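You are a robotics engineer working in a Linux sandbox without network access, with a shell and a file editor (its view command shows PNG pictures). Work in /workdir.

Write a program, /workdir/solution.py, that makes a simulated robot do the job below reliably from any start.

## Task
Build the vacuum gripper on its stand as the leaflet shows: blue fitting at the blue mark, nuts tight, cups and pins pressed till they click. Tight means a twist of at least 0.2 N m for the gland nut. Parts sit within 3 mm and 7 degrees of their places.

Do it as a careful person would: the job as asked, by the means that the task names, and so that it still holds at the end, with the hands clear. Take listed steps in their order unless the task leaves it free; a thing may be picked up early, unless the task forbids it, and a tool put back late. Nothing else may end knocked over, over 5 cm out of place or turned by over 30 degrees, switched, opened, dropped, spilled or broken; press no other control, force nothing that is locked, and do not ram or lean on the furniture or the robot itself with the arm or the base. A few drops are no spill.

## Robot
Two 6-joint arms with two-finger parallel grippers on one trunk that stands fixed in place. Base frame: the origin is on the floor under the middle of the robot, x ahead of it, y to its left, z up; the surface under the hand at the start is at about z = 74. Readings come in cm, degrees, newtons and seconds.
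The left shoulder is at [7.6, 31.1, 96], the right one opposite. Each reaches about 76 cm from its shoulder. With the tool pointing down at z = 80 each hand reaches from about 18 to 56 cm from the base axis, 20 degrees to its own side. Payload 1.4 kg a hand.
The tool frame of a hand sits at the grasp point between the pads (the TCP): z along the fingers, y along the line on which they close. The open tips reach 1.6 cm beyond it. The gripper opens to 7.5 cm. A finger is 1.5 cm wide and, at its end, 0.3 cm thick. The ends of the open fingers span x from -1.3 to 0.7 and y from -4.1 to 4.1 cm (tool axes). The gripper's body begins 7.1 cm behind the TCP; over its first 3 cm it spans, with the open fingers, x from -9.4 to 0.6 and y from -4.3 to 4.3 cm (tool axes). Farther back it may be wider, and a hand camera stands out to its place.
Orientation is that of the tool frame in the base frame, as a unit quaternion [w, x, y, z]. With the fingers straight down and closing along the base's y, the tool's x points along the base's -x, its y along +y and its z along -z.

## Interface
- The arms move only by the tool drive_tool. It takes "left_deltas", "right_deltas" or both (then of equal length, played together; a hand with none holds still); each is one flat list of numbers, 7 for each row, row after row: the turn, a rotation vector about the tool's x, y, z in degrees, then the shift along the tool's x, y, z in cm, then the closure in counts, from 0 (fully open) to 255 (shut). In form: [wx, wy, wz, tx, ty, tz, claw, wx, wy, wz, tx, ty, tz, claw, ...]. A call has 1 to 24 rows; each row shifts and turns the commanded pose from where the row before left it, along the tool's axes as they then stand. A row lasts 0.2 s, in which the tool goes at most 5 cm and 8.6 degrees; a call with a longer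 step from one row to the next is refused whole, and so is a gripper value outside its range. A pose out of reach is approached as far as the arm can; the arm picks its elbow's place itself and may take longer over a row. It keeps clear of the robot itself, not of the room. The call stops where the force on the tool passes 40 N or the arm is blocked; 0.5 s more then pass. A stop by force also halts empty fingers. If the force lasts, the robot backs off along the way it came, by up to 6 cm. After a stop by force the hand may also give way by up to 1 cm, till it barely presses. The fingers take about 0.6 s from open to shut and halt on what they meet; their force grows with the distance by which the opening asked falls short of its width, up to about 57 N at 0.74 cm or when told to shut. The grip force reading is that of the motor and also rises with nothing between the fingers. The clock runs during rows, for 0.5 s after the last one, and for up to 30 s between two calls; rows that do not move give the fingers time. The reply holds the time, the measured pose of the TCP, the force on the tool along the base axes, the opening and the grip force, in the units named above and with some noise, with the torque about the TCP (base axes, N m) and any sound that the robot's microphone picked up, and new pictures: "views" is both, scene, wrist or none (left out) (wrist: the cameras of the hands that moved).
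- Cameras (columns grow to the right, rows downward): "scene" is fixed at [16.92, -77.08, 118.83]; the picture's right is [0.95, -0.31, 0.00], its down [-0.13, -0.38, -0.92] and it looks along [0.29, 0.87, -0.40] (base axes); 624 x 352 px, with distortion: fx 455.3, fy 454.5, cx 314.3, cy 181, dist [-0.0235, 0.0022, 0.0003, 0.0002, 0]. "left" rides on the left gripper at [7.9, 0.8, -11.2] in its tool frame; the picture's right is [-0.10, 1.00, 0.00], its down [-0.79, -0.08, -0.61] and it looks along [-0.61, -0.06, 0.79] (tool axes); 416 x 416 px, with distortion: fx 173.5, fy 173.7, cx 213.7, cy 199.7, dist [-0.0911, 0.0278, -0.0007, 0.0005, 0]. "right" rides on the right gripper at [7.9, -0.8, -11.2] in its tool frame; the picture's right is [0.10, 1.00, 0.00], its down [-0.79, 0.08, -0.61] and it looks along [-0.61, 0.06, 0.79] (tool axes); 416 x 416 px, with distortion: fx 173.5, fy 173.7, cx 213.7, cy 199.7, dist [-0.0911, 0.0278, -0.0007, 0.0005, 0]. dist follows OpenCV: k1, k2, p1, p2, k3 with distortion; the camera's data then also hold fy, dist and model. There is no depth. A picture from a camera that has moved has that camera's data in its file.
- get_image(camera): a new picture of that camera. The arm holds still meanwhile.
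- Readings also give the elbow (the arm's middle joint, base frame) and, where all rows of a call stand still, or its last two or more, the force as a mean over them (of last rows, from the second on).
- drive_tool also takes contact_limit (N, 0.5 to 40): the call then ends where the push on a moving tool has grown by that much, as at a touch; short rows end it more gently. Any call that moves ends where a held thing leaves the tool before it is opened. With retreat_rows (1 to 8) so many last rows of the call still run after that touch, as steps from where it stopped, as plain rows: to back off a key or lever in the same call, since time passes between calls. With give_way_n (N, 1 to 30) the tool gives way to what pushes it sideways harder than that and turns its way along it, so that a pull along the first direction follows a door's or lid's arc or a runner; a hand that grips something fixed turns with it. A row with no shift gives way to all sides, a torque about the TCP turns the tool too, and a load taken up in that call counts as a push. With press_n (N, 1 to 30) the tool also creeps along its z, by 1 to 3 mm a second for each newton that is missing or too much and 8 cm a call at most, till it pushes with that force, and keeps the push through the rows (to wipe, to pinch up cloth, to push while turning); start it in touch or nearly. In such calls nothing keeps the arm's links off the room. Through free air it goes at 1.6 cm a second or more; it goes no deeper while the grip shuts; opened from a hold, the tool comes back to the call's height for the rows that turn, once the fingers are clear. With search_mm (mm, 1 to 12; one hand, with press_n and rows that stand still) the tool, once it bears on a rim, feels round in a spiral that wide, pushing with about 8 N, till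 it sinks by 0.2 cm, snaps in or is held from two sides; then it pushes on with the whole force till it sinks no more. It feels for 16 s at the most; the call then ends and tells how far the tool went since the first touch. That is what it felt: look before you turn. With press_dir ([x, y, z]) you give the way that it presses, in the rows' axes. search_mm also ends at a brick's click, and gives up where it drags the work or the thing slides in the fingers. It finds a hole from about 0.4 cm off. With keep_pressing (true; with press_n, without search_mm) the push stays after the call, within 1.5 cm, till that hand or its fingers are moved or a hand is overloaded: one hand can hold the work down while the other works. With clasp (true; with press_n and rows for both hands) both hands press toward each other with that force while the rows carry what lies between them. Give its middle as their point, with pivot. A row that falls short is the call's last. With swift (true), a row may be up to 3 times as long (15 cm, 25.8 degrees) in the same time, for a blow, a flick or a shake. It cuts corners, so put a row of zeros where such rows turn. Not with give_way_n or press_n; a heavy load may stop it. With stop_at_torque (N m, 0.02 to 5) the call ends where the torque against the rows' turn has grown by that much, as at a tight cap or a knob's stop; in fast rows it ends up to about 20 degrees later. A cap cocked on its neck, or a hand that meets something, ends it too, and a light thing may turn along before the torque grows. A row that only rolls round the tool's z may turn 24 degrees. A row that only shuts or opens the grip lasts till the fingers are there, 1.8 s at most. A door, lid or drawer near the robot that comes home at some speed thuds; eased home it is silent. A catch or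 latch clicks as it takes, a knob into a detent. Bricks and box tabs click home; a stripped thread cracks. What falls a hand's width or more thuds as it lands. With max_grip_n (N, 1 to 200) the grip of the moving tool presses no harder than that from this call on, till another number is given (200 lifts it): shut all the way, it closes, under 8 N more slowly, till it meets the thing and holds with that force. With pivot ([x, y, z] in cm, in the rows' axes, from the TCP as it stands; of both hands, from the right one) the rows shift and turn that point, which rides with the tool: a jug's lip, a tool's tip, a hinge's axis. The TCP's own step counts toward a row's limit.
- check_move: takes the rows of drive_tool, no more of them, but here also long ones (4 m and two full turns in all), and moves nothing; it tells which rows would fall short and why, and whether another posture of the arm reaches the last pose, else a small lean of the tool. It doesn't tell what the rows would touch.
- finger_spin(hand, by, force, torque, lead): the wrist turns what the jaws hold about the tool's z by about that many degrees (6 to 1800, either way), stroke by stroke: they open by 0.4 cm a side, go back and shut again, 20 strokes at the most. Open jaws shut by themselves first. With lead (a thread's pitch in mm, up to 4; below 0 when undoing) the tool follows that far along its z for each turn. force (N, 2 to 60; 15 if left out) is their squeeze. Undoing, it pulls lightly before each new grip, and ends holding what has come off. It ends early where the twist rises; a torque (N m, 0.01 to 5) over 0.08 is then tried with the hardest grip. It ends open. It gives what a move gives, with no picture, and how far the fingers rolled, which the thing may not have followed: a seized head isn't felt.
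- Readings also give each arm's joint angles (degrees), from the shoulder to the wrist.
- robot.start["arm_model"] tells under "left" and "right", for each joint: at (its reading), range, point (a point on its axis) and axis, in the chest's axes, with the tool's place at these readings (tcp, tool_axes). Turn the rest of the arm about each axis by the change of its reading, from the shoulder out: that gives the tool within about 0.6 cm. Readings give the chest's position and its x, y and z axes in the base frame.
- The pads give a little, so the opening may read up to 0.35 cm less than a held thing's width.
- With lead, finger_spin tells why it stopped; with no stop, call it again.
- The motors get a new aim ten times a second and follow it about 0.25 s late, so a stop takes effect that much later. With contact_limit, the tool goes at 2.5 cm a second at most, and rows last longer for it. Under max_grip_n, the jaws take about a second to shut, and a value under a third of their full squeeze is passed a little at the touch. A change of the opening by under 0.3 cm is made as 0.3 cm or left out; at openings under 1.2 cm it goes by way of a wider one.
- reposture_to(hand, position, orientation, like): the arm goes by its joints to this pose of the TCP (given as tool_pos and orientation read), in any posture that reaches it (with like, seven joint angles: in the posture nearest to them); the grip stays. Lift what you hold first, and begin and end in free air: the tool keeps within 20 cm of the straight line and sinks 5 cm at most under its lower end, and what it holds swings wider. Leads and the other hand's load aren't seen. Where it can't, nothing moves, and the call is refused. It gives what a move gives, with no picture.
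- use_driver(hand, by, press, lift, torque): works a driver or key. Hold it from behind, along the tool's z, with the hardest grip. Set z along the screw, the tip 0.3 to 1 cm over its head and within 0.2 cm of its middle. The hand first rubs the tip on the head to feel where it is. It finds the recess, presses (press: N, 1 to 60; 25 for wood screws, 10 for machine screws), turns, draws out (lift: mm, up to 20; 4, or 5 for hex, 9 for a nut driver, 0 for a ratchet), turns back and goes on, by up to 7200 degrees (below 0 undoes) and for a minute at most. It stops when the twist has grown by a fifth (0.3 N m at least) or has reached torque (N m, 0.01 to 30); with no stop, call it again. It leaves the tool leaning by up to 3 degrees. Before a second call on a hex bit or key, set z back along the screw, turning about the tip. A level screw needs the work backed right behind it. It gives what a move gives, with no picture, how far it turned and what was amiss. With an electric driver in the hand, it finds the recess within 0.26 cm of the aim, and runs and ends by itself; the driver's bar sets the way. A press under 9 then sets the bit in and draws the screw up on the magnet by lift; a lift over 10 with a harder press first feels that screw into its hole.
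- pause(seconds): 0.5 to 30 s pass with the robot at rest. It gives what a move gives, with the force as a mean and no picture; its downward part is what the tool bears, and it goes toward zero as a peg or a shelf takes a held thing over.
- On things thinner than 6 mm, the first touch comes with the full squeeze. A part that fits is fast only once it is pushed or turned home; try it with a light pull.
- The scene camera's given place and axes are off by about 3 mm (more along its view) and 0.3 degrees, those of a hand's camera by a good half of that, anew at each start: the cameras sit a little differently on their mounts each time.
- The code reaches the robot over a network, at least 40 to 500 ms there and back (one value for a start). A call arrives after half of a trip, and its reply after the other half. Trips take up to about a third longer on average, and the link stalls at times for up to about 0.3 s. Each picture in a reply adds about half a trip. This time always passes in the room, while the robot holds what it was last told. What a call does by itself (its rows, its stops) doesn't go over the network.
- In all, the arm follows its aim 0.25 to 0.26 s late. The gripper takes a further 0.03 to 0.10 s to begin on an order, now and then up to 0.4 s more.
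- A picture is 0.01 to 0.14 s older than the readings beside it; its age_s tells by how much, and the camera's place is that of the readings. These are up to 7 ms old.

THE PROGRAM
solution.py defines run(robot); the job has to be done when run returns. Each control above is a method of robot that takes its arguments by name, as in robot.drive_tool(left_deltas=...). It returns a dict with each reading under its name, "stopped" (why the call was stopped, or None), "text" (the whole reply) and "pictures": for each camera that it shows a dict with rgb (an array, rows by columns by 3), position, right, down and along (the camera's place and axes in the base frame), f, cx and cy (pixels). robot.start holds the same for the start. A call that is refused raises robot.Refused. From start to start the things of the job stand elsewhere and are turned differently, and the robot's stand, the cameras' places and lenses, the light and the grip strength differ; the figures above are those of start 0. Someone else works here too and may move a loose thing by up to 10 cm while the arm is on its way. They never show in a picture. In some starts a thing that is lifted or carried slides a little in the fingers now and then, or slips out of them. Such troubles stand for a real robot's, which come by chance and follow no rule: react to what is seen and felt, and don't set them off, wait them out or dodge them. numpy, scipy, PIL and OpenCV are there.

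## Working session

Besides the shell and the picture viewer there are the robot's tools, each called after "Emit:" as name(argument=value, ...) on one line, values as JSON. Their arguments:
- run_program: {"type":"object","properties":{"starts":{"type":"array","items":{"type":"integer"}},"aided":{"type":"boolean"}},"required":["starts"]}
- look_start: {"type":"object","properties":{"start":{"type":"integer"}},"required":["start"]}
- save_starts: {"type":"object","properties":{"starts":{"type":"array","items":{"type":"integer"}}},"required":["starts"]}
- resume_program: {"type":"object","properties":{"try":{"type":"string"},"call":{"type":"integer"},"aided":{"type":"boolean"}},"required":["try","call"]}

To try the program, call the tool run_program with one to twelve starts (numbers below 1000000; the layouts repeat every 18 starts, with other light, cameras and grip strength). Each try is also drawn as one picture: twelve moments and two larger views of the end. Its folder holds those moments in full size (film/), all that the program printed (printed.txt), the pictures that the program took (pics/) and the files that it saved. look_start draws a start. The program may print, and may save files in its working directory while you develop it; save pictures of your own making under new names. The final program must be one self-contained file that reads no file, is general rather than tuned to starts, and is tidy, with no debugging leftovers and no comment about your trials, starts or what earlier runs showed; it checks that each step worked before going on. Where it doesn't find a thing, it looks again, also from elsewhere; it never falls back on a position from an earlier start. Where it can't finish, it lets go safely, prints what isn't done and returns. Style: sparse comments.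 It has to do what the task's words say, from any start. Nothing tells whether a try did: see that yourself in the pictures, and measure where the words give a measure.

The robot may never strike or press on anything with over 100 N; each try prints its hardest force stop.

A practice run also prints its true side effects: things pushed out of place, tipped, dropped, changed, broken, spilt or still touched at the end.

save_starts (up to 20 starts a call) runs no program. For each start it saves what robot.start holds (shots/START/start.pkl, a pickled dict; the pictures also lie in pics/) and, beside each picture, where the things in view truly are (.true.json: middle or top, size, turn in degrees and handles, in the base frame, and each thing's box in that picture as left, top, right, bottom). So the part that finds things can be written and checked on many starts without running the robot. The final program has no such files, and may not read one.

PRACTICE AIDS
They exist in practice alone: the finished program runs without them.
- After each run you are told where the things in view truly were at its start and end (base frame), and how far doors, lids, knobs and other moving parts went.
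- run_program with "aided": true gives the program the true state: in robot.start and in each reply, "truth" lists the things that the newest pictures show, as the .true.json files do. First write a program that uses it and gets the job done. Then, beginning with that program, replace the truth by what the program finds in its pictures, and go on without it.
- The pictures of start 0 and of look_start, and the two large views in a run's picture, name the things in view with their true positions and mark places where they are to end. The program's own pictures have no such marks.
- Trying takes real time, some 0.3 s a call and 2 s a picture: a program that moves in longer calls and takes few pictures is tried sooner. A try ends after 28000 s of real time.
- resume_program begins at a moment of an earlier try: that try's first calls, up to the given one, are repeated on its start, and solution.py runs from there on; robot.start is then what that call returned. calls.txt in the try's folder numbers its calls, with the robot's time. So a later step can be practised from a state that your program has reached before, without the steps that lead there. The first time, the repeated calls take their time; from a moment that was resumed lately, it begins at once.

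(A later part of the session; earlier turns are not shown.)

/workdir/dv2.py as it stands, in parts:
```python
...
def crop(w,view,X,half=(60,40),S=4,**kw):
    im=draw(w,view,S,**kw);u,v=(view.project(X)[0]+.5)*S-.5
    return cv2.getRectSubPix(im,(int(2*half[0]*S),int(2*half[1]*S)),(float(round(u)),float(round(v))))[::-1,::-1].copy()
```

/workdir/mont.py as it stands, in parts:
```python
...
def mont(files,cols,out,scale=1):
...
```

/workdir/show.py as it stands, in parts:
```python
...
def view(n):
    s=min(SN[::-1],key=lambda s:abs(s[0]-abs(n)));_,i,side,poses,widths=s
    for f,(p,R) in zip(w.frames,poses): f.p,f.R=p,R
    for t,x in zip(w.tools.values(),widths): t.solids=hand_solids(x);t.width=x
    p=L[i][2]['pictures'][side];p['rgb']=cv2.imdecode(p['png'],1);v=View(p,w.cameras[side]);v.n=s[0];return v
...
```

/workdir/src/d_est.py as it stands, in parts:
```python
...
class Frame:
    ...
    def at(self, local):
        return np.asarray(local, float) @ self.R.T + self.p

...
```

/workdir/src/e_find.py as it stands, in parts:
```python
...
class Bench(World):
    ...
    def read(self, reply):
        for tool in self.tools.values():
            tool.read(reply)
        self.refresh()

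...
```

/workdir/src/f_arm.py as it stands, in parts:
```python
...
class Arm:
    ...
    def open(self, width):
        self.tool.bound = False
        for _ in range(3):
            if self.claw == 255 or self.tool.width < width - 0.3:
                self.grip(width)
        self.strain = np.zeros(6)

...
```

```bash
cd /workdir && cat src/d_est.py && cat dev.py build.py ed.py
```

```text
from c_shapes import *

LEVEL = np.zeros(3), np.eye(3)


class Frame:
    """A pose relative to a parent; its error is part of the world's state."""

    def __init__(self, world, kind, parent, local, spread):
        self.world, self.kind, self.parent, self.local = world, kind, parent, local
        self.solids = SOLIDS.get(kind, [])
        self.slot = world.extend(spread)
        world.frames.append(self)
        self.refresh()

    @property
    def pose(self):
        return self.p, self.R

    def at(self, local):
        return np.asarray(local, float) @ self.R.T + self.p

    def lineage(self):
        return [self] + (self.parent.lineage() if self.parent else [])

    def refresh(self):
        local = compose(self.local, nudge(self.world.x[self.slot]))
        self.p, self.R = compose(self.parent.pose if self.parent else LEVEL, local)
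        self.jacobian = adjoint(self.p, self.R)

    def full_jacobian(self):
        J = np.zeros((6, len(self.world.x)))
        for frame in self.lineage():
            J[:, frame.slot] = frame.jacobian
        return J


class Tool(Frame):
    """The true tool pose: the read one, corrected for offsets, sag, backlash and the arm's mounting."""
    MEAN = [0] * 6 + [0, 0.05, 0, 0.45, 0, 0] + [-0.09, -0.06, 0, -0.03, -0.06, -0.05] + [0] * 18
    DRIFT = np.array([0.09, 0.05, 0.05, 0.06, 0.11, 0.08])
    STRAINED = np.array([0.1, 0.1, 0.1, 0.35, 0.35, 0.4])
    SPREAD = ([0.3, 0.5, 0.5, 2.5, 1.0, 4.0] + [0, 0.04, 0.04, 0.3, 0.3, 0] + [0.05] * 6 + [0.1, 0.1, 0.1, 0.1, 0.7, 0.1]
              + [0.45, 0.45, 0.45, 0.7, 0.7, 0] + list(DRIFT))

    def __init__(self, world, start, side):
        self.side, self.kin = side, Kinematics(start, side)
        self.q, self.lash, self.slip, self.width = self.kin.at, np.zeros(6), LEVEL, None
        self.bound, self.strained, self.load = False, False, 0.0
        super().__init__(world, 'hand', None, None, self.SPREAD)
        world.x[self.slot] = self.MEAN
        self.read(start)

    def error(self, q):
        p, R, points, axes = self.kin.chain(q)
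        centres = np.vstack([(points[1:4] + points[2:5]) / 2, p + R @ [-4.4, 0, -12], p])
        carried = np.array([1.3, 1.0, 0.8, 1.0, -self.load / 9.8]) * (np.array([1, 2, 3, 5, 5]) >= np.arange(6)[:, None])
        moment = carried @ centres - carried.sum(1)[:, None] * points
        torque = 0.098 * (moment[:, 0] * axes[:, 1] - moment[:, 1] * axes[:, 0])
        return np.array([np.ones(6), torque, self.lash, np.radians(q - [15, 40, 80, 55, 90, 0]), np.zeros(6), np.ones(6)])

    def mounting(self):
        foot = self.kin.point[0], np.eye(3)
        return compose(compose(foot, nudge(self.world.x[self.slot][24:30])), invert(foot))

    def refresh(self):
        factors = self.error(self.q)
        p, R, points, axes = self.kin.chain(self.q + (factors * self.world.x[self.slot].reshape(6, 6)).sum(0))
        self.p, self.R = compose(self.mounting(), compose((p, R), self.slip))
        joints = np.vstack([np.radians(np.cross(points, axes)).T, axes.T])
        self.jacobian = np.hstack([joints * f for f in factors])
        self.jacobian[:, 24:30] = adjoint(self.kin.point[0], np.eye(3))

    def read(self, reply):
        self.reading = read_pose(reply, self.side)
        q, exact = np.array(reply[self.side + '_joint angles'])[self.kin.JOINTS], self.kin.inverse(*self.reading)
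        q = exact if exact is not None and np.abs(exact - q).max() < 2 else q
        step, self.q = q - self.q, q
        self.lash = np.clip(self.lash + step / 0.15, -1, 1)
        self.slip = compose(invert(self.kin.forward(q)), self.reading)
        kept = np.exp(-np.abs(step) / 6 - np.abs(step).sum() / 60)
        kept *= 0.7 if self.bound else 0.2 if self.strained else 1
        self.world.fade(np.arange(self.slot.stop - 6, self.slot.stop), kept, self.STRAINED if self.bound else self.DRIFT)
        self.strained, self.load = self.bound, self.bound * max(reply[self.side + '_ft_force'][2] - 3, 0)
        if self.width != reply[self.side + '_gripper_width']:
            self.width = reply[self.side + '_gripper_width']
            self.solids = hand_solids(self.width)

    def pose_at(self, q):
        true = q + (self.error(q) * self.world.x[self.slot].reshape(6, 6)).sum(0)
        return compose(self.mounting(), compose(self.kin.forward(true), self.slip))

    def joints_for(self, pose):
        """The joint readings at which the tool truly has this pose, or None."""
        true = self.kin.inverse(*compose(invert(self.mounting()), compose(pose, invert(self.slip))))
        q = true
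        for _ in range(0 if true is None else 2):
            q = true - (self.error(q) * self.world.x[self.slot].reshape(6, 6)).sum(0)
        return q


class World:
    """Kalman filter over the arms' errors and the poses of all things, fed with outlines seen by the hand cameras."""

    def __init__(self):
        self.x, self.P, self.frames = np.zeros(0), np.zeros((0, 0)), []

    def extend(self, spread):
        self.x = np.r_[self.x, np.zeros(len(spread))]
        self.P = block_diag(self.P, np.diag(np.square(spread)))
        return slice(len(self.x) - len(spread), len(self.x))

    def refresh(self):
        for frame in sorted(self.frames, key=lambda f: len(f.lineage())):
            frame.refresh()

    def save(self):
        return self.x.copy(), self.P.copy(), [(f.parent, f.local) for f in self.frames]

    def restore(self, saved):
        self.x, self.P = saved[0].copy(), saved[1].copy()
        for frame, link in zip(self.frames, saved[2]):
            frame.parent, frame.local = link
        self.refresh()

    def bodies(self, root=None):
        return [f for f in self.frames if f.solids and (root is None or root in f.lineage())]

    def fade(self, index, kept, spread):
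        self.x[index] *= kept
        self.P[index] *= kept[:, None]
        self.P[:, index] *= kept
        self.P[index, index] += (1 - kept ** 2) * np.square(spread)

    def place(self, frame, parent, local, spread):
        frame.parent, frame.local = parent, local
        self.fade(np.r_[frame.slot], np.zeros(6), spread)
        self.refresh()

    def loosen(self, frame, spread, about=None):
        A = np.linalg.solve(frame.jacobian, adjoint(*(about or frame.pose))) * spread
        self.P[frame.slot, frame.slot] += A @ A.T

    def relative(self, frame, other):
        return np.linalg.solve(adjoint(*frame.pose), frame.full_jacobian() - (other.full_jacobian() if other else 0))

    def attach(self, frame, parent):
        T = np.eye(len(self.x))
        T[frame.slot] = self.relative(frame, parent)
        self.P = T @ self.P @ T.T
        self.x[frame.slot] = 0
        frame.parent, frame.local = parent, compose(invert(parent.pose if parent else LEVEL), frame.pose)
        self.refresh()

    def expect(self, frame, other, local, spread):
        """Takes in that the frame has this pose relative to the other one."""
        p, R = compose(invert(frame.pose), compose(other.pose if other else LEVEL, local))
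        H = self.relative(frame, other)
        gain = np.linalg.solve(H @ self.P @ H.T + np.diag(np.square(spread)), H @ self.P).T
        self.x += gain @ np.r_[p, rotvec(R)]
        self.P -= gain @ H @ self.P
        self.refresh()

    def settle(self, view, x):
        self.x = x
        self.refresh()
        view.p, view.R = view.camera.pose

    def linearise(self, view, bodies, edges):
        """For each body: its outline points, their pixels, their rates for a twist of the body, and that twist's rates."""
        for i in np.unique(edges['owner']):
            own, body = edges['owner'] == i, bodies[i]
            X = body.at(edges['local'][own])
            uv = view.project(X + np.eye(4, 3)[:, None] * 1e-3).reshape(4, -1, 2)
            grad = ((uv[:3] - uv[3]) * edges['normal'][own]).sum(2).T * 1e3 @ body.R
            yield body, own, uv[3], np.c_[grad, np.radians(np.cross(edges['local'][own], grad))], self.relative(body, view.camera)

    def search(self, view, bodies, edges, reach=16):
        """The likely state that lays most outlines on colour steps, from random draws."""
        groups = list(self.linearise(view, bodies, edges))
        M = np.vstack([g[4] for g in groups])
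        rates = block_diag(*[g[3] for g in groups])
        values, vectors = np.linalg.eigh(M @ self.P @ M.T)
        vectors = vectors[:, values > 1e-9] / np.sqrt(values[values > 1e-9])
        basis = self.P @ M.T @ vectors
        _, size, modes = np.linalg.svd(rates @ (M @ basis), full_matrices=False)
        basis = basis @ modes[size > 6].T
        if not basis.size:
            return self.x
        moves = (rates @ (M @ basis)).astype(np.float32)
        s, slope, size = scan(view, edges, reach)
        gain = (np.clip(slope / np.maximum(0.6 * size, 15)[:, None], 0, 1) * edges['weight'][:, None]).astype(np.float32)
        rng, best = np.random.default_rng(0), np.zeros((1, basis.shape[1]))
        for scale, blur in ((1.1, 5), (0.5, 4), (0.25, 3), (0.12, 2), (0.06, 1.5)):
            noise = rng.normal(size=(500, best.shape[1])) * scale
            draws = np.vstack([best, best[rng.integers(len(best), size=500)] + noise * (rng.random(noise.shape) < 0.6)])
            index = np.clip((2 * (moves @ draws.T.astype(np.float32) - s[0]) + 0.5).astype(np.int32), 0, len(s) - 1)
            score = np.take_along_axis(gaussian_filter1d(gain, blur), index, 1).sum(0) * blur / 6 - (draws ** 2).sum(1) / 2
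            best = draws[np.argsort(-score)[:8]]
        return self.x + basis @ best[0]

    def model_error(self, view, body, points):
        """How far a fit may be off; a small part's size and foreshortening tell nothing."""
        error = np.diag([0.012] * 3 + [0.06] * 3) ** 2
        if body.kind in LENGTHS:
            ray = unit(body.at(points.mean(0)) - view.p) @ body.R
            nod = 8 * np.cross(ray, UP)
            for twist in (np.r_[ray, 0, 0, 0], np.r_[np.cross(points.mean(0), np.radians(nod)), nod]):
                error += np.outer(twist, twist)
        return error

    def observe(self, view, ignore=frozenset()):
        """Updates the state from a picture; gives for each body the share and the amount of its outline that is expected."""
        bodies, prior = self.bodies(), self.x.copy()
        wanted = [b for b in bodies if not ignore & set(b.lineage()) and (b.kind != 'hand' or b is view.camera.parent)]
        self.settle(view, prior)
        H, fits = np.zeros_like(self.P), {}
        for reach in (0, 4, 2):
            edges = outlines(view, bodies, wanted, 3.0 if reach else 5.0)
            if len(edges['uv']) < 5:
                break
            if not reach:
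                self.settle(view, self.search(view, bodies, edges))
                continue
            edges = measure(view, edges, reach)
            for width in (2.0, 1.2, 0.9) if reach > 2 else (0.8, 0.7):
                H, pull, bloom = np.zeros_like(self.P), np.zeros_like(prior), np.eye(len(prior))[view.camera.bloom]
                for body, own, uv, rates, M in self.linearise(view, bodies, edges):
                    contrast, trust = edges['contrast'][own], edges['trust'][own]
                    misfit = ((edges['found'][own] - uv) * edges['normal'][own]).sum(1) - contrast * (0.65 + bloom @ self.x)
                    amount = (edges['weight'][own] ** 2).sum()
                    fits[body] = (trust * np.exp(-0.5 * (misfit / 0.8) ** 2)) @ edges['weight'][own] / amount, amount
                    weight = trust / (1 + (misfit / width) ** 2) ** 2 * (0.3 if body.kind == 'hand' else 4)
                    weight *= reach > 2 or fits[body][0] > 0.25
                    rates, M = np.c_[rates, contrast], np.vstack([M, bloom])
                    info = rates.T @ (rates * weight[:, None])
                    damp = M.T @ np.linalg.inv(np.eye(7) + info @ block_diag(self.model_error(view, body, edges['local'][own]), 0.02))
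                    H += damp @ info @ M
                    pull += damp @ (rates.T @ (weight * misfit))
                self.settle(view, prior + self.P @ np.linalg.solve(np.eye(len(prior)) + H @ self.P, pull + H @ (self.x - prior)))
        P = np.linalg.solve(np.eye(len(prior)) + self.P @ H, self.P)
        self.P = (P + P.T) / 2
        view.fits = defaultdict(lambda: (0.0, 0.0), fits)


def hand_camera(world, tool):
    sign = 1 if tool.side == 'left' else -1
    axes = np.array([[-0.0974 * sign, 0.9952, 0], [-0.787, -0.077 * sign, -0.612], [-0.6092, -0.0597 * sign, 0.7908]])
    mount = np.array([7.9, 0.776 * sign, -11.287]), Rotation.from_matrix(axes.T).as_matrix()
    camera = Frame(world, 'camera', tool, mount, [0.17] * 3 + [0.2] * 3)
    camera.bloom = world.extend([0.3])
    return camera


import pickle as _pk, traceback as _tb, time as _tm, base64 as _b64, zlib as _zl, re as _re
np.set_printoptions(precision=2, suppress=True, linewidth=250)
def _f(v, n=2): return '[' + ' '.join(('%.*f' % (n, x)).replace('0.', '.', 1) if abs(x) < 1 else '%.*f' % (n, x) for x in np.ravel(v)) + ']'
class Rec:
    def __init__(s, robot):
        s._r = robot; s.start = robot.start; s.Refused = robot.Refused; s.log = [('start', {}, s._slim(robot.start))]
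        s.out = open('o.txt', 'w'); s.snaps = []; s.checks = {}; s.base = 0
    def _slim(s, r):
        d = dict(r)
        d['pictures'] = {k: {**{a: b for a, b in p.items() if a != 'rgb'}, 'png': cv2.imencode('.png', p['rgb'])[1]} for k, p in (r.get('pictures') or {}).items()}
        return d
    def say(s, *a): print(*a, file=s.out, flush=True)
    def n(s): return len(s.log) - 1 + s.base
    def __getattr__(s, n):
        f = getattr(s._r, n)
        def g(**kw):
            r = f(**kw); s.log.append((n, dict(kw), s._slim(r))); return r
        return g
def _rel(b):
    w = b.world; ref = w.stand if b is w.manifold else w.manifold
    p, R = compose(invert(ref.pose), b.pose)
    return b.kind + _f(p) + (_f(rotvec(R), 1) if b is w.manifold else _f(np.degrees(R[:2, 2]), 1))
def _tru(b, r):
    h = {'manifold': 3, 'filter': 1.2, 'stem': 5.3, 'nut': 1.4, 'cup': 2, 'pin': 5}[b.kind]; c = b.at([0, -.85 * (b.kind == 'manifold'), h / 2])
    T = [t for t in r.get('truth') or [] if t['name'].endswith(b.kind)]
    if not T: return ''
    t = min(T, key=lambda t: np.linalg.norm(t['centre'] - c)); d = t['centre'] - c
    return '' if np.linalg.norm(d) > 4 else '~' + _f(b.world.stand.R.T @ d, 1) + 'y%d t%d' % (t['yaw'], t['tilt'])
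def _lost(b, r):
    if b.kind not in LENGTHS: return ''
    C = [p.at([0, 0, LENGTHS[b.kind] / 2]) for p in b.world.parts if p.kind == b.kind]
    return ' '.join(_f(t['centre'], 1) + 'y%d t%d' % (t['yaw'], t['tilt']) for t in r.get('truth') or [] if t['name'].endswith(b.kind) and np.linalg.norm(np.array(C) - t['centre'], axis=1).min() > 1.3)
_run = run
def run(robot):
    rec = Rec(robot); t0 = _tm.time(); jobs = []; focus = []; seen = []
    read0, digest0, init0 = Bench.read, Bench.digest, Job.__init__
    def read(w, r):
        read0(w, r)
        kw = rec.log[-1][1]; side = 'left' if 'left_deltas' in kw else 'right'; t = w.tools[side]
        held = [b for b in w.bodies() if b.parent is t]
        if held: focus[:] = held
        rows = np.reshape(kw.get(side + '_deltas', []), (-1, 7))
        extra = {k: v for k, v in r.items() if not k.startswith(('left', 'right', 'chest', 'clock', 'text', 'stopped', 'pict', 'truth', 'arm_model'))}
        rec.say(rec.n(), side[0], '%dr' % len(rows), *['%s=%s' % (k[:7], v) for k, v in kw.items() if not k.endswith(('deltas', 'dir', 'views')) and v != 200], *([_rel(b) for b in held] or [_f(t.p)]),
                'F' + _f(r.get(side + '_mean force', r[side + '_ft_force']), 0), 'T%.2f' % r[side + '_wrist_torque'][2], 'w%.2f/%d' % (t.width, r[side + '_grasp_force']), (r['stopped'] or '')[:110], extra or '', *[_tru(b, r) for b in focus])
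    def snap(w, v):
        rec.snaps.append((rec.n(), len(rec.log) - 1, v.camera.parent.side, [f.pose for f in w.frames], [t.width for t in w.tools.values()]))
    def digest(w, v, *a, **k):
        t = v.camera.parent; p0 = t.p - w.stand.p; o = digest0(w, v, *a, **k); snap(w, v)
        rec.say('    look', _f(t.p - w.stand.p - p0), *['%s%d/%d' % (b.kind[0], 100 * v.fits[b][0], v.fits[b][1]) for b in w.large if v.fits[b][1] > 15], *[_rel(b) + '%d/%d' % (100 * v.fits[b][0], v.fits[b][1]) for b in focus], *['!' + b.kind + _lost(b, rec.log[-1][2]) for b in w.missing if seen.append(b) or seen.count(b) < 5])
        return o
    def init(j, *a):
        init0(j, *a); jobs.append(j)
        if CHECK:
            c = _pk.loads(_zl.decompress(_b64.b64decode(CHECK))); w = j.bench; F = w.frames; rec.base = c['n']
            w.restore((c['x'], c['P'], [(None if i is None else F[i], l) for i, l in c['links']])); w.missing = {F[i] for i in c['missing']}
            j.fitted = {k: F[i] for k, i in c['fitted'].items()}; j.out = {a for a in j.arms if a.side in c['out']}
            for a, cl in zip(j.arms, c['claws']): a.claw = cl
    def traced(name, f):
        def g(j, *a, **k):
            w = j.bench; F = w.frames
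            if name in CHECKPOINTS:
                rec.checks[rec.n()] = dict(n=rec.n(), x=w.x.copy(), P=w.P.copy(), links=[(F.index(f.parent) if f.parent else None, f.local) for f in F], missing=[F.index(b) for b in w.missing],
                                           fitted={k: F.index(v) for k, v in j.fitted.items()}, out=[a.side for a in j.out if a], claws=[a.claw for a in j.arms])
            rec.say('>>', name, *[getattr(x, 'side', None) or getattr(x, 'kind', None) or (x if isinstance(x, (str, int, float)) else '.') for x in a], '@%d' % rec.n(), '%ds' % (_tm.time() - t0))
            try: return f(j, *a, **k)
            except Exception as e:
                if not hasattr(e, 'said'): e.said = 1; rec.say('!!', name, type(e).__name__, e, '@%d' % rec.n())
                raise
        return g
    old = dict(vars(Job))
    Bench.read, Bench.digest, Job.__init__ = read, digest, init
    for name, f in old.items():
        if callable(f) and name not in QUIET: setattr(Job, name, traced(name, f))
    try: _run(rec)
    except Exception: print(_tb.format_exc()[-1500:]); rec.say(_tb.format_exc())
    finally:
        Bench.read, Bench.digest = read0, digest0
        for name, f in old.items():
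            if callable(f): setattr(Job, name, f)
        rec.say('END', '%ds' % (_tm.time() - t0), *[_rel(b) for b in jobs[0].fitted.values()]); rec.out.close()
        _pk.dump(rec.log, open('log.pkl', 'wb')); _pk.dump((rec.snaps, rec.checks), open('snaps.pkl', 'wb'))
QUIET = ('__init__', 'use', 'hold', 'run', 'steer', 'misfit', 'carrying', 'reach', 'release', 'confirm', 'lookouts', 'persist', 'find', 'insert', 'carry', 'align')
CHECKPOINTS = ('fit', 'mount', 'tighten')
import sys,glob,re,pickle,zlib,base64
parts=[re.sub(r'^from [a-z]_\w+ import \*\n+','',open(f).read()).rstrip() for f in sorted(glob.glob('/workdir/src/[a-z]_*.py'))]
s='\n\n\n'.join(parts)+'\n'
if 'final' not in sys.argv:
    c=''
    if len(sys.argv)>2 and sys.argv[2].isdigit(): c=base64.b64encode(zlib.compress(pickle.dumps(pickle.load(open(f'/workdir/runs/{sys.argv[1]}/snaps.pkl','rb'))[1][int(sys.argv[2])]))).decode()
    s+=open('/workdir/dev.py').read()+'CHECK = %r\n'%c+__import__('os').environ.get('X','')+'\n'
open('/workdir/solution.py','w').write(s);compile(s,'solution.py','exec');print(s.count('\n'),'lines')
def P(f): return f if '.' in f else '/workdir/src/'+f+'.py'
def sub(f,a,b,n=1):
    f=P(f);s=open(f).read(); assert a in s,(f,a); open(f,'w').write(s.replace(a,b) if n==0 else s.replace(a,b,n))
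import re
def method(f,name,new,ind='    '):
    f=P(f);s=open(f).read()
    m=re.search(r'(?ms)^%sdef %s\(.*?(?=^%sdef |^%s@|^\S|\Z)'%(ind,name,ind,ind),s) if ind else re.search(r'(?ms)^def %s\(.*?\n(?=^\S|\Z)'%name,s);assert m,name
    tail=m.group(0)[len(m.group(0).rstrip('\n')):]
    open(f,'w').write(s[:m.start()]+new.strip('\n')+tail+s[m.end():] if new else s[:m.start()]+s[m.end():])
```

```bash
cd /workdir && cat src/a_kin.py src/b_vis.py; ls; ls runs | tail -40; cat c.sh sec.sh show.py; cat x_cup.py
```

```text
from collections import defaultdict
from functools import cache, cached_property
from itertools import product
from types import SimpleNamespace

import cv2
import numpy as np
from scipy.linalg import block_diag
from scipy.ndimage import binary_closing, binary_dilation, binary_fill_holes, gaussian_filter1d
from scipy.spatial import ConvexHull
from scipy.spatial.transform import Rotation

DOWN = np.diag([-1.0, 1.0, -1.0])
UP = np.array([0.0, 0.0, 1.0])


def rot(v):
    return cv2.Rodrigues(np.radians(np.asarray(v, float)))[0]


def rotvec(R):
    return np.degrees(Rotation.from_matrix(R).as_rotvec())


def rz(a):
    return rot([0, 0, a])


def unit(v):
    return v / np.maximum(np.linalg.norm(v, axis=-1, keepdims=True), 1e-12)


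def wrap(a):
    return (a + 180.0) % 360.0 - 180.0


def adjoint(p, R):
    """Turns a twist (cm, degrees) in the frame (p, R) into one about the base origin."""
    A = np.zeros((6, 6))
    A[:3, :3] = A[3:, 3:] = R
    A[:3, 3:] = np.radians([[0, -p[2], p[1]], [p[2], 0, -p[0]], [-p[1], p[0], 0]] @ R)
    return A


def compose(a, b):
    return a[0] + a[1] @ b[0], a[1] @ b[1]


def invert(a):
    return -a[1].T @ a[0], a[1].T


def nudge(twist):
    return twist[:3], rot(twist[3:])


def aim(heading, tilt):
    return rz(heading) @ rot([0, -tilt, 0]) @ DOWN


class Kinematics:
    JOINTS = [0, 1, 3, 4, 5, 6]

    def __init__(self, start, side):
        m = start['arm_model'][side]
        origin, axes = np.array(start['chest position']), np.array(start['chest axes']).T
        self.at = np.array(m['at'])[self.JOINTS]
        self.range = np.array(m['range'])[self.JOINTS]
        self.point = np.array(m['point'])[self.JOINTS] @ axes.T + origin
        self.axis = unit(np.array(m['axis'])[self.JOINTS] @ axes.T)
        self.tcp = axes @ np.array(m['tcp']) + origin
        self.tool = Rotation.from_matrix(axes @ np.array(m['tool_axes']).T).as_matrix()
        P, A = self.point, self.axis
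        self.base = P[0, :2]
        self.shoulder = np.linalg.norm(P[1, :2] - self.base), P[1, 2]
        wrist = P[4] + A[4] * ((P[5] - P[4]) @ A[4])
        self.links = [np.linalg.norm(v) for v in (P[2] - P[1], P[3] - P[2], wrist - P[3])]
        self.offset = self.tool.T @ (self.tcp - wrist)
        mirror = np.sign(A[0, 2])
        self.sign = np.array([mirror, 1, 1, 1, mirror, mirror])
        self.zero = np.zeros(6)
        self.zero = self.at - self.inverse(self.tcp, self.tool)

    def chain(self, q):
        R, t, points, axes = np.eye(3), np.zeros(3), [], []
        for p, a, d in zip(self.point, self.axis, q - self.at):
            points.append(R @ p + t)
            axes.append(R @ a)
            R = R @ rot(a * d)
            t = points[-1] - R @ p
        return R @ self.tcp + t, R @ self.tool, np.array(points), np.array(axes)

    def forward(self, q):
        return self.chain(q)[:2]

    def jacobian(self, q):
        p, _, points, axes = self.chain(q)
        return np.vstack([np.cross(axes, p - points).T, axes.T])

    def inverse(self, p, R):
        a, b, c = self.links
        wrist = p - R @ self.offset
        yaw = np.arctan2(*(wrist[:2] - self.base)[::-1])
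        out = np.array([np.cos(yaw), np.sin(yaw), 0.0])
        side = np.array([-out[1], out[0], 0.0])
        z = R[:, 2]
        pitch = np.arctan2(z @ out, z[2]) % (2 * np.pi)
        r = (wrist[:2] - self.base) @ out[:2] - c * np.sin(pitch) - self.shoulder[0]
        h = wrist[2] - c * np.cos(pitch) - self.shoulder[1]
        cos = (r * r + h * h - a * a - b * b) / (2 * a * b)
        if abs(cos) > 1:
            return None
        elbow = np.arccos(cos)
        upper = np.arctan2(r, h) - np.arctan2(b * np.sin(elbow), a + b * cos)
        hinge = np.cos(pitch) * out - np.sin(pitch) * UP
        roll = np.arctan2(-hinge @ R[:, 1], hinge @ R[:, 0])
        raw = [yaw, upper, elbow, pitch - upper - elbow, -np.arcsin(z @ side), roll]
        return self.zero + self.sign * np.degrees(raw)

    def margin(self, q):
        """Degrees left to the joints' limits, the stretched elbow, and the hand camera's touch of the upper arm."""
        if q is None:
            return -99.0
        margin = min((q - self.range[:, 0]).min(), (self.range[:, 1] - q).min(), q[2] - self.zero[2])
        if q[2] > 105:
            p, R, points, _ = self.chain(q)
            limb = np.vstack([np.linspace(points[0] - 6 * UP, points[1], 5), np.linspace(points[1], points[2], 10)])
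            gap = np.linalg.norm(np.maximum(np.abs((limb - p) @ R - [5.5, 0, -12.2]) - [5.5, 2.6, 2.4], 0), axis=1).min()
            margin = min(margin, 4 * (gap - 4.8))
        return margin


def read_pose(reply, side):
    w, x, y, z = reply[side + '_orientation']
    return np.array(reply[side + '_tool_pos'], float), Rotation.from_quat([x, y, z, w]).as_matrix()
from a_kin import *


TABLE = 74.0
COLOURS = {
    'mat': (108, 140, 178), 'white': (205, 212, 222), 'alu': (180, 196, 216), 'bar': (50, 56, 70),
    'hole': (8, 8, 10), 'chrome': (185, 192, 205), 'bronze': (165, 110, 60), 'pin': (175, 155, 45),
    'brass': (165, 140, 45), 'red': (175, 55, 45), 'blue': (40, 85, 190), 'hand': (40, 42, 48), 'mirror': (0, 0, 0)}
MATERIALS = list(COLOURS)
PALETTE = np.array(list(COLOURS.values()), float)
SHADES = {'mat': 'mat', 'white': 'light', 'alu': 'light', 'bar': 'dark', 'bronze': 'yellow', 'pin': 'yellow',
          'brass': 'yellow', 'red': 'red', 'blue': 'blue'}
MAT_TONE = np.array([4.95, -0.39, -0.22])
OPPONENT = np.array([[0.2, 0.2, 0.2], [0.71, -0.71, 0.0], [0.41, 0.41, -0.82]])


def on_mat(X):
    return (X[..., 0] > 17) & (X[..., 0] < 72) & (X[..., 1] > -46) & (X[..., 1] < 53)


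class Hull:
    """Convex solid given by its corners."""

    def __init__(self, points, material, weight=1.0, crease=0.0, base=1.0):
        self.points, self.material = np.array(points, float), MATERIALS.index(material)
        self.weight, self.crease, self.base = weight, crease, base
        hull = ConvexHull(self.points)
        self.planes = np.unique(hull.equations.round(6), axis=0)
        self.centre = self.points.mean(0)
        self.radius = np.linalg.norm(self.points - self.centre, axis=1).max()
        self.edges = []
        for i, others in enumerate(hull.neighbors):
            for j in others[others > i]:
                a, b = hull.equations[i, :3], hull.equations[j, :3]
                if a @ b < 0.99999:
                    self.edges.append((*np.intersect1d(hull.simplices[i], hull.simplices[j]), a, b))

    def outline(self, eye, spacing):
        for i, j, a, b in self.edges:
            p, q = self.points[i], self.points[j]
            front = int(a @ (eye - p) > 0) + int(b @ (eye - p) > 0)
            weight = [0, self.base if min(a[2], b[2]) < -0.99 else 1, self.crease if max(a[2], b[2]) > 0.99 else 0][front]
            if weight:
                dp, dq = np.linalg.norm(p - eye), np.linalg.norm(q - eye)
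                n = int(np.linalg.norm((p - eye) / dp - (q - eye) / dq) / spacing)
                s = np.arange(1, n) / max(n, 1)
                s = s * dp / (s * dp + (1 - s) * dq)
                yield p + s[:, None] * (q - p), unit(q - p), (a + b) * [1, 1, front == 1], weight, front == 2

    def hit(self, eye, rays):
        rate = rays @ self.planes[:, :3].T
        t = -(self.planes[:, :3] @ eye + self.planes[:, 3]) / np.where(rate == 0, 1e-12, rate)
        near, far = np.where(rate < 0, t, -np.inf).max(1), np.where(rate >= 0, t, np.inf).min(1)
        return np.where((near < far) & (near > 0), near, np.inf)


def box(x0, x1, y0, y1, z0, z1, *style):
    return Hull([(x, y, z) for x in (x0, x1) for y in (y0, y1) for z in (z0, z1)], *style)


class Cone:
    """Frustum round a line parallel to the body's z."""

    def __init__(self, z0, z1, r0, r1, material, weight=1.0, x=0.0):
        self.foot, self.length, self.r0, self.r1 = np.array([x, 0.0, z0]), z1 - z0, r0, r1
        self.material, self.weight = MATERIALS.index(material), weight
        self.slope = (r1 - r0) / self.length
        self.centre = self.foot + UP * self.length / 2
        self.radius = np.hypot(self.length / 2, max(r0, r1))

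    def outline(self, eye, spacing):
        e = eye - self.foot
        step = spacing * np.linalg.norm(e) * 0.6
        toward = np.arctan2(e[1], e[0])
        half = np.arccos(np.clip((self.r0 + self.slope * e[2]) / max(np.hypot(*e[:2]), 1e-6), -1, 1))
        for z, r, facing in ((0.0, self.r0, e[2] < 0), (self.length, self.r1, e[2] > self.length)):
            a0, a1 = (half, 2 * np.pi - half) if facing else (-half, half)
            n = int(round((a1 - a0) * r / step))
            a = toward + a0 + (a1 - a0) * (np.arange(n) + 0.5) / max(n, 1)
            X = self.foot + np.c_[r * np.cos(a), r * np.sin(a), np.full(n, z)]
            yield X, np.c_[-np.sin(a), np.cos(a), np.zeros(n)], X - self.centre, 1, False
        for a in (toward - half, toward + half) if 0 < half < np.pi else ():
            out = np.array([np.cos(a), np.sin(a), 0.0])
            line = out * (self.r1 - self.r0) + UP * self.length
            n = int(round(np.linalg.norm(np.cross(line, unit(e))) / step))
            yield self.foot + out * self.r0 + ((np.arange(n) + 0.5) / max(n, 1))[:, None] * line, unit(line), out, 1, False

    def hit(self, eye, rays):
        e = eye - self.foot
        r, dr = self.r0 + self.slope * e[2], self.slope * rays[:, 2]
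        a = (rays[:, :2] ** 2).sum(1) - dr * dr
        b = rays[:, :2] @ e[:2] - r * dr
        disc = b * b - a * (e[:2] @ e[:2] - r * r)
        t = (-b - np.sqrt(np.maximum(disc, 0))) / np.where(a == 0, 1e-12, a)
        z = e[2] + t * rays[:, 2]
        best = np.where((disc > 0) & (t > 0) & (z >= 0) & (z <= self.length), t, np.inf)
        for z, radius in ((0.0, self.r0), (self.length, self.r1)):
            t = (z - e[2]) / np.where(rays[:, 2] == 0, 1e-12, rays[:, 2])
            inside = (t > 0) & (((e[:2] + t[:, None] * rays[:, :2]) ** 2).sum(1) < radius ** 2)
            best = np.where(inside, np.minimum(best, t), best)
        return best


class View:
    """A picture with the estimate of the camera's true pose."""

    def __init__(self, picture, camera):
        self.rgb = picture['rgb'].astype(np.float32)
        self.camera, self.p, self.R = camera, camera.p, camera.R
        self.f = np.array([picture['f'], picture.get('fy', picture['f'])])
        self.c = np.array([picture['cx'], picture['cy']]) - 0.5
        self.dist = np.array(picture.get('dist', np.zeros(5)), float)

    def lens(self, X):
        x, y = np.clip(X[:, :2] / np.maximum(X[:, 2:], 1e-3), -3, 3).T
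        k1, k2, p1, p2, k3 = self.dist
        r = x * x + y * y
        s = 1 + r * (k1 + r * (k2 + r * k3))
        return np.c_[x * s + 2 * p1 * x * y + p2 * (r + 2 * x * x), y * s + p1 * (r + 2 * y * y) + 2 * p2 * x * y] * self.f + self.c

    def project(self, X):
        return self.lens((np.reshape(X, (-1, 3)) - self.p) @ self.R)

    def rays(self, uv):
        K = np.array([[self.f[0], 0, self.c[0]], [0, self.f[1], self.c[1]], [0, 0, 1]])
        n = cv2.undistortPointsIter(np.array(uv, float).reshape(-1, 1, 2), K, self.dist, None, None, (3, 30, 1e-6))[:, 0]
        return unit(np.c_[n, np.ones(len(n))] @ self.R.T)

    def within(self, uv, border=2):
        return ((uv >= border) & (uv <= np.array(self.rgb.shape[1::-1]) - 1 - border)).all(-1)

    def sample(self, uv, image=None):
        uv = uv.astype(np.float32)
        return cv2.remap(self.rgb if image is None else image, uv[..., 0], uv[..., 1], cv2.INTER_CUBIC, borderMode=cv2.BORDER_REPLICATE)

    def on_table(self, uv, height=0.0):
        rays = self.rays(uv)
        return self.p + rays * ((TABLE + height - self.p[2]) / np.minimum(rays[:, 2:], -1e-3))

    @cached_property
    def shades(self):
        """Masks of the broad colour classes, judged against the mat."""
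        log = np.log(cv2.GaussianBlur(self.rgb, (0, 0), 0.6) + 10)
        tone = np.stack([log.mean(-1), log[..., 0] - log[..., 2], log[..., 0] - log[..., 1]], -1)
        uv = np.mgrid[:tone.shape[1]:8, :tone.shape[0]:8].reshape(2, -1).T
        spots = tone[uv[:, 1], uv[:, 0]]
        mat = on_mat(self.on_table(uv)) & (np.abs(spots - MAT_TONE) < [0.75, 0.17, 0.11]).all(1)
        light, warm, red = np.moveaxis(tone - (np.median(spots[mat], 0) if mat.sum() > 20 else MAT_TONE), -1, 0)
        return {'mat': (np.abs(warm) < 0.1) & (np.abs(light) < 0.5),
                'light': (light > -0.1) & (warm > 0.1) & (warm < 0.7),
                'dark': (light < -0.3) & (warm < 0.7) & ((light < -0.5) | (warm > 0.08)),
                'yellow': (warm > 0.7) & (red < 0.56 * warm),
                'red': (warm > 0.7) & (red > 0.56 * warm),
                'blue': (warm < -0.3) & (warm - red < -0.17)}


def cast(bodies, eye, rays):
    """Depth, material, body and solid that each ray meets first."""
    depth = np.where((rays[:, 2] < -1e-3) & (eye[2] > TABLE), (TABLE - 0.02 - eye[2]) / np.minimum(rays[:, 2], -1e-3), 1e4)
    found = np.tile([0, -1, -1], (len(rays), 1))
    for i, body in enumerate(bodies):
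        e, local = body.R.T @ (eye - body.p), rays @ body.R
        for j, solid in enumerate(body.solids):
            to = solid.centre - e
            reach = to @ to - solid.radius ** 2
            near = np.flatnonzero(local @ to > np.sqrt(reach)) if reach > 0 else np.arange(len(rays))
            if len(near):
                t = solid.hit(e, local[near])
                closer = t < depth[near]
                depth[near[closer]], found[near[closer]] = t[closer], (solid.material, i, j)
    return depth, *found.T


def outlines(view, bodies, wanted, spacing=3.0):
    """Points on the visible outlines of the wanted bodies, with the colour step expected across each."""
    rows = []
    for i, body in enumerate(bodies):
        eye = body.R.T @ (view.p - body.p)
        for j, solid in enumerate(body.solids if body in wanted else ()):
            for X, T, away, weight, crease in solid.outline(eye, spacing / view.f[0]) if solid.weight else ():
                row = np.empty((len(X), 17))
                row[:, :3], row[:, 3:6], row[:, 6:9], row[:, 9:12] = X, body.at(X), T @ body.R.T, away @ body.R.T
                row[:, 12:] = i, j, solid.weight * weight, solid.material, crease
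                rows.append(row)
    rows = np.vstack(rows + [np.zeros((0, 17))])
    rows = rows[view.within(view.project(rows[:, 3:6]), 3)]
    local, X, T, away = (rows[:, k:k + 3] for k in (0, 3, 6, 9))
    owner, part, material = (rows[:, k].astype(int) for k in (12, 13, 15))
    distance, ray = np.linalg.norm(X - view.p, axis=1), unit(X - view.p)
    out = unit(np.cross(T, ray))
    out *= np.sign((away * out).sum(1))[:, None]
    crease = rows[:, 16] > 0
    shifts = np.array([-0.15, -1.3, 0.4, 1.6, -3.0, 3.0]) / view.f[0]
    depth, seen, whose, which = (a.reshape(6, -1) for a in cast(bodies, view.p, unit(ray + shifts[:, None, None] * out).reshape(-1, 3)))
    hand = MATERIALS.index('hand')
    good = (whose[0] == owner) & (which[0] == part) & (seen[1] == material)
    good &= np.where(crease, (seen[3] == material) | (seen[3] == 0), (seen[2] == seen[3]) & (seen[2] != material))
    good &= (material == hand) | (seen != hand).all(0)
    uv = view.project(X)
    normal = unit(view.project(X + 0.01 * T) - uv)[:, ::-1] * [1, -1]
    normal *= np.sign((normal * (view.project(X + 0.01 * out) - uv)).sum(1))[:, None]
    edges = dict(local=local, uv=uv, normal=normal, owner=owner, part=part, weight=rows[:, 14], inner=material, outer=seen[2],
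                 step=PALETTE[seen[2]] * (1 - 0.3 * crease[:, None]) - PALETTE[material])
    return {k: v[good] for k, v in edges.items()}


def scan(view, edges, reach):
    """Strength of the expected colour step along each outline point's normal, in steps of half a pixel."""
    s = np.arange(-reach - 2.0, reach + 2.01, 0.5)
    profile = view.sample(edges['uv'][:, None] + s[:, None] * edges['normal'][:, None]) @ OPPONENT.T
    step = edges['step'] @ OPPONENT.T
    change = ((profile[:, 6:] - profile[:, :-6]) * 0.25 + (profile[:, 5:-1] - profile[:, 1:-5]) * 0.5
              + (profile[:, 4:-2] - profile[:, 2:-4]) * 0.45)
    shiny = (edges['inner'] == MATERIALS.index('mirror')) | (edges['outer'] == MATERIALS.index('mirror'))
    slope = np.where(shiny[:, None], np.linalg.norm(change, axis=2), np.einsum('nsc,nc->ns', change, unit(step)))
    return s[3:-3], slope, np.where(shiny, 40, np.linalg.norm(step, axis=1))


def measure(view, edges, reach):
    """Adds to each outline point the nearest colour step and how far it is trusted."""
    s, slope, size = scan(view, edges, reach)
    s, a, b, c = s[1:-1], slope[:, :-2], slope[:, 1:-1], slope[:, 2:]
    score = np.where((b >= a) & (b > c), np.minimum(b, size[:, None]) * np.exp(-0.5 * (s / reach) ** 2), 0)
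    k, n = score.argmax(1), np.arange(len(score))
    a, b, c, hit = a[n, k], b[n, k], c[n, k], score[n, k] > 0
    offset = s[k] + 0.25 * (c - a) / np.maximum(2 * b - a - c, 1e-3) * hit
    found = edges['uv'] + offset[:, None] * edges['normal']
    inside, outside = view.sample(found[:, None] + np.array([[-1.5], [1.5]]) * edges['normal'][:, None]).mean(2).T
    trust = edges['weight'] * hit * (b > 0.2 * size) * (size > 12) * np.clip((b - 4) / 16, 0, 1)
    return dict(edges, found=found, trust=trust, contrast=(inside - outside) / (np.abs(inside + outside) + 1))
armerr.pkl
armerr.py
armfit.py
ba.py
ba0.pkl
ba1.pkl
ba2.py
build.py
c.sh
cmdlog.py
colstat.py
cup2.py
cuppick.py
dev.py
devlog.py
dv.py
dv2.py
ed.py
ends.py
exp_arm.py
exp_c.py
exp_id.py
exp_survey.py
feeds.py
fing.py
geo.py
joint.pkl
kin.py
lay.py
lib0.py
mont.py
o1.txt
o2.txt
old
ov.py
pecks.py
pics
runs
sec.sh
shapes0.py
shots
show.py
slides.py
solution.py
src
start0
t10.py
t11.py
t2.py
t3.py
t4.py
t5.py
t6.py
t7.py
t8.py
t9.py
t_est.py
t_plan.py
tipped.py
v
vis.py
x_cup.py
007_start5
008_start5
009_start0
010_start0
010_start18
010_start36
011_start0
012_start1
012_start14
012_start17
012_start2
013_start14
014_start14
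015_start10
015_start14
015_start2
015_start4
016_start39
016_start40
016_start41
016_start42
016_start44
016_start45
016_start47
016_start48
016_start49
016_start51
016_start52
016_start53
017_start40
017_start41
017_start47
017_start49
017_start51
017_start52
018_start49
019_start40
019_start47
019_start51
019_start52
#!/bin/bash
./sec.sh $1 $2 $3 ${4:-130} | sed -e 's/ m[0-9]*\/[0-9]*//; s/ T-\?0\.[0-9]*//; s/ ~\[[^]]*\]y[-0-9]*//; s/\(w[0-9.]*\)\/[0-9]*/\1/; s/^ look/ L/' | grep -v "^>> \(let_go\|take\)"
#!/bin/bash
# sec.sh RUN from to
awk -v a=$2 -v b=$3 '/^[0-9]+ /{n=$1} n>=a&&n<=b' runs/$1/o.txt | sed -e 's/ [sbr][0-9]*\/[0-9]*//g; s/  */ /g; s/\(manifold\|filter\|stem\|nut\|cup\|pin\)\[/[/; s/\/5[5-9]//' | cut -c1-${4:-150}
"""show.py run focus half scale n...   focus: tip | kind:index | full ; n<0 → no dots"""
import sys;sys.path.insert(0,'src')
from g_plan import *
from dv2 import *
import geo,pickle
from mont import mont
d=sys.argv[1];L=pickle.load(open(f'runs/{d}/log.pkl','rb'));SN=pickle.load(open(f'runs/{d}/snaps.pkl','rb'))[0]
w=Bench(geo.start(0))
def view(n):
    s=min(SN[::-1],key=lambda s:abs(s[0]-abs(n)));_,i,side,poses,widths=s
    for f,(p,R) in zip(w.frames,poses): f.p,f.R=p,R
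    for t,x in zip(w.tools.values(),widths): t.solids=hand_solids(x);t.width=x
    p=L[i][2]['pictures'][side];p['rgb']=cv2.imdecode(p['png'],1);v=View(p,w.cameras[side]);v.n=s[0];return v
if __name__=='__main__':
  ims=[];half=int(sys.argv[3]);S=float(sys.argv[4])
  for n in map(int,sys.argv[5:]):
    v=view(n)
    if sys.argv[2]=='full': im=draw(w,v,S,dots=n>0)[:int(270*S)][::-1,::-1].copy()
    else: im=crop(w,v,v.camera.parent.at([0,0,1.6]) - UP*float(sys.argv[2][3:] or 0) if sys.argv[2][:3]=='tip' else w.manifold.at([float(sys.argv[2]),0,4]),(half,half),S,dots=n>0)
    cv2.putText(im,str(v.n),(4,16),0,.55,(0,255,255),2);ims.append(im)
  mont(ims,min(len(ims),max(1,1650//ims[0].shape[1])),'v/a.png')
def _xrun(self):
    import random
    bench=self.bench; arm=self.arms[1]; self.out={arm}
    for lk in self.lookouts(LOOKOUTS[:3])[3:]:
        self.use(arm).claw=0.0; arm.travel(lk[1],look=True)
        for b in (bench.board,bench.stand,bench.manifold):
            if b in bench.missing: bench.acquire(arm.view,b)
    def truth():
        T=arm.reply['truth']
        return ([np.r_[b['centre'],b['yaw'],b['tilt']] for b in T if b['name']=='cup board']+[np.full(5,np.nan)])[0]
    forces=[2,5,10,200]; random.Random(int(bench.board.p[0]*100)).shuffle(forces)
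    for i,part in enumerate([p for p in bench.parts if p.kind in('nut','cup')]):
        kind=part.kind; dump=np.array([26+4.0*i,-50+3*(i%2)+(i>3)*3,TABLE+1.2])
        tilt=10 if part.p[0]<50 else 20
        first=best_heading(Site(bench,part.p,[part]),arm,kind,part.p,tilt,6)[1]
        try:
            self.reach(arm,part,lambda:pinch(kind,part.p,first,tilt),GRIPS[kind][2]+.6)
        except Setback:
            print('gone');self.let_go();continue
        t0=truth();f=forces[i%4] if kind=='cup' else 200
        arm.grip(0,f);arm.send([],hold=2,look=True);w0=arm.tool.width;t1=truth();self.hold(arm,part)
        arm.lift(1.2,.6,look=True);t2=truth();w1=arm.tool.width
        arm.lift(2.3,.8,look=True);t3=truth();w2=arm.tool.width
        if kind=='cup':
            arm.grip(0)
        arm.travel(pinch(kind,dump,-20,tilt));bench.attach(part,None);arm.open(3.5);bench.missing.add(part)
Job.run=_xrun
```

View /workdir/start0/pics/000_scene.png

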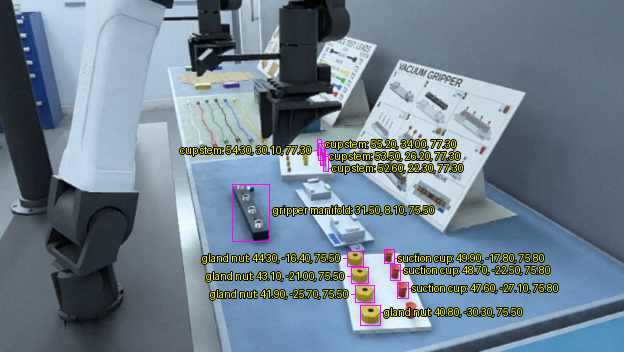

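```bash
cd /workdir && export OMP_NUM_THREADS=1; cat ends.py; python ends.py nut '016*' | cut -c1-200 | head -20; for r in 39 42 45; do grep -B1 '^>> fit \(filter\|stem -9\)' runs/016_start$r/o.txt | grep -o '@[0-9]*' | tr '\n' ' '; echo; done
```

```text
import glob,re,sys,numpy as np
kind=sys.argv[1]
for d in sorted(glob.glob('runs/'+sys.argv[2])):
    L=open(d+'/o.txt').read().split('\n');idx=[i for i,l in enumerate(L) if l.startswith(('>> ','!!'))];out=[]
    for i,j in zip(idx,idx[1:]):
        if L[i].startswith('>> feed') and L[i].split()[3]==kind:
            R=[(l,m) for l,m in zip(L[i+1:j],L[i+2:j+1]) if l[0].isdigit() and kind+'[' in l and 'look' in m]
            v=[np.array(re.search(kind+r'\[(.*?)\]',m)[1].split(),float) for l,m in R]
            v=min(v,key=lambda v:v[2]);x=min((-9.23,-6.155,-3.08,3.08,6.155,9.23,0),key=lambda x:abs(x-v[0]))
            out.append('%.2f(%d,%d)'%(v[2],100*(v[0]-x),100*v[1])+('' if L[j].startswith('>> feed') else '|'))
    print(d[-2:],' '.join(out[:int(sys.argv[3]) if sys.argv[3:] else 99]))
39 3.07(-3,5)| 2.84(0,3)| 2.81(-2,6)| 2.79(0,7)|
40 2.94(0,-7)| 2.90(3,-4)| 2.84(-1,1)| 2.85(0,0)|
41 2.90(0,-1)| 2.91(2,-5)| 2.85(-3,-1)| 2.84(0,3)|
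42 2.96(-2,-1)| 2.96(4,-5)| 2.93(0,6)| 2.83(1,6)|
44 2.88(0,-1)| 2.87(2,-5)| 2.84(-4,1)| 2.83(-1,3)|
45 
47 2.91(0,-5)| 2.87(0,-1)| 2.88(-2,-5)| 2.77(0,6)|
48 3.00(0,1)| 2.91(0,-5)| 2.83(-2,0)| 2.86(1,-6)|
49 2.99(-2,1)| 2.86(-2,-2)| 2.81(-1,3)| 2.82(2,1)|
51 2.87(0,0)| 2.82(1,4)| 2.84(0,5)| 2.87(0,3)|
52 2.95(-2,-6)| 2.87(0,0)| 3.03(2,-1)| 2.86(-1,3)|
53 2.84(0,3)| 2.82(0,0)| 2.82(0,-1)| 2.79(0,6)|
@27 @43 @61 @76 @82 @89 @94 @110 
@45 @74 @91 @119 @159 
@27 @46 @62 @78 @94 
```

```bash
cd /workdir && export OMP_NUM_THREADS=1; cat > t_filt.py <<'E'
import sys,re,glob
import numpy as np
ims=[]
import importlib
for r in (39,42,45,48,51,53):
    sys.argv=['x','016_start%d'%r]
    import show; importlib.reload(show)
    from show import *
    T=open('runs/016_start%d/o.txt'%r).read()
    F=re.findall(r'>> fit (\w+) (\S+) @(\d+)',T)
    for a,b in zip(F,F[1:]):
        if a[0]=='filter' and a[:2]!=b[:2]:
            v=view(int(b[2]));ims.append(crop(w,v,w.manifold.at([float(a[1]),0,3]),(16,16),6,dots=False))
mont(ims,8,'v/a.png')
E
python t_filt.py
```

```text
(no output)
```

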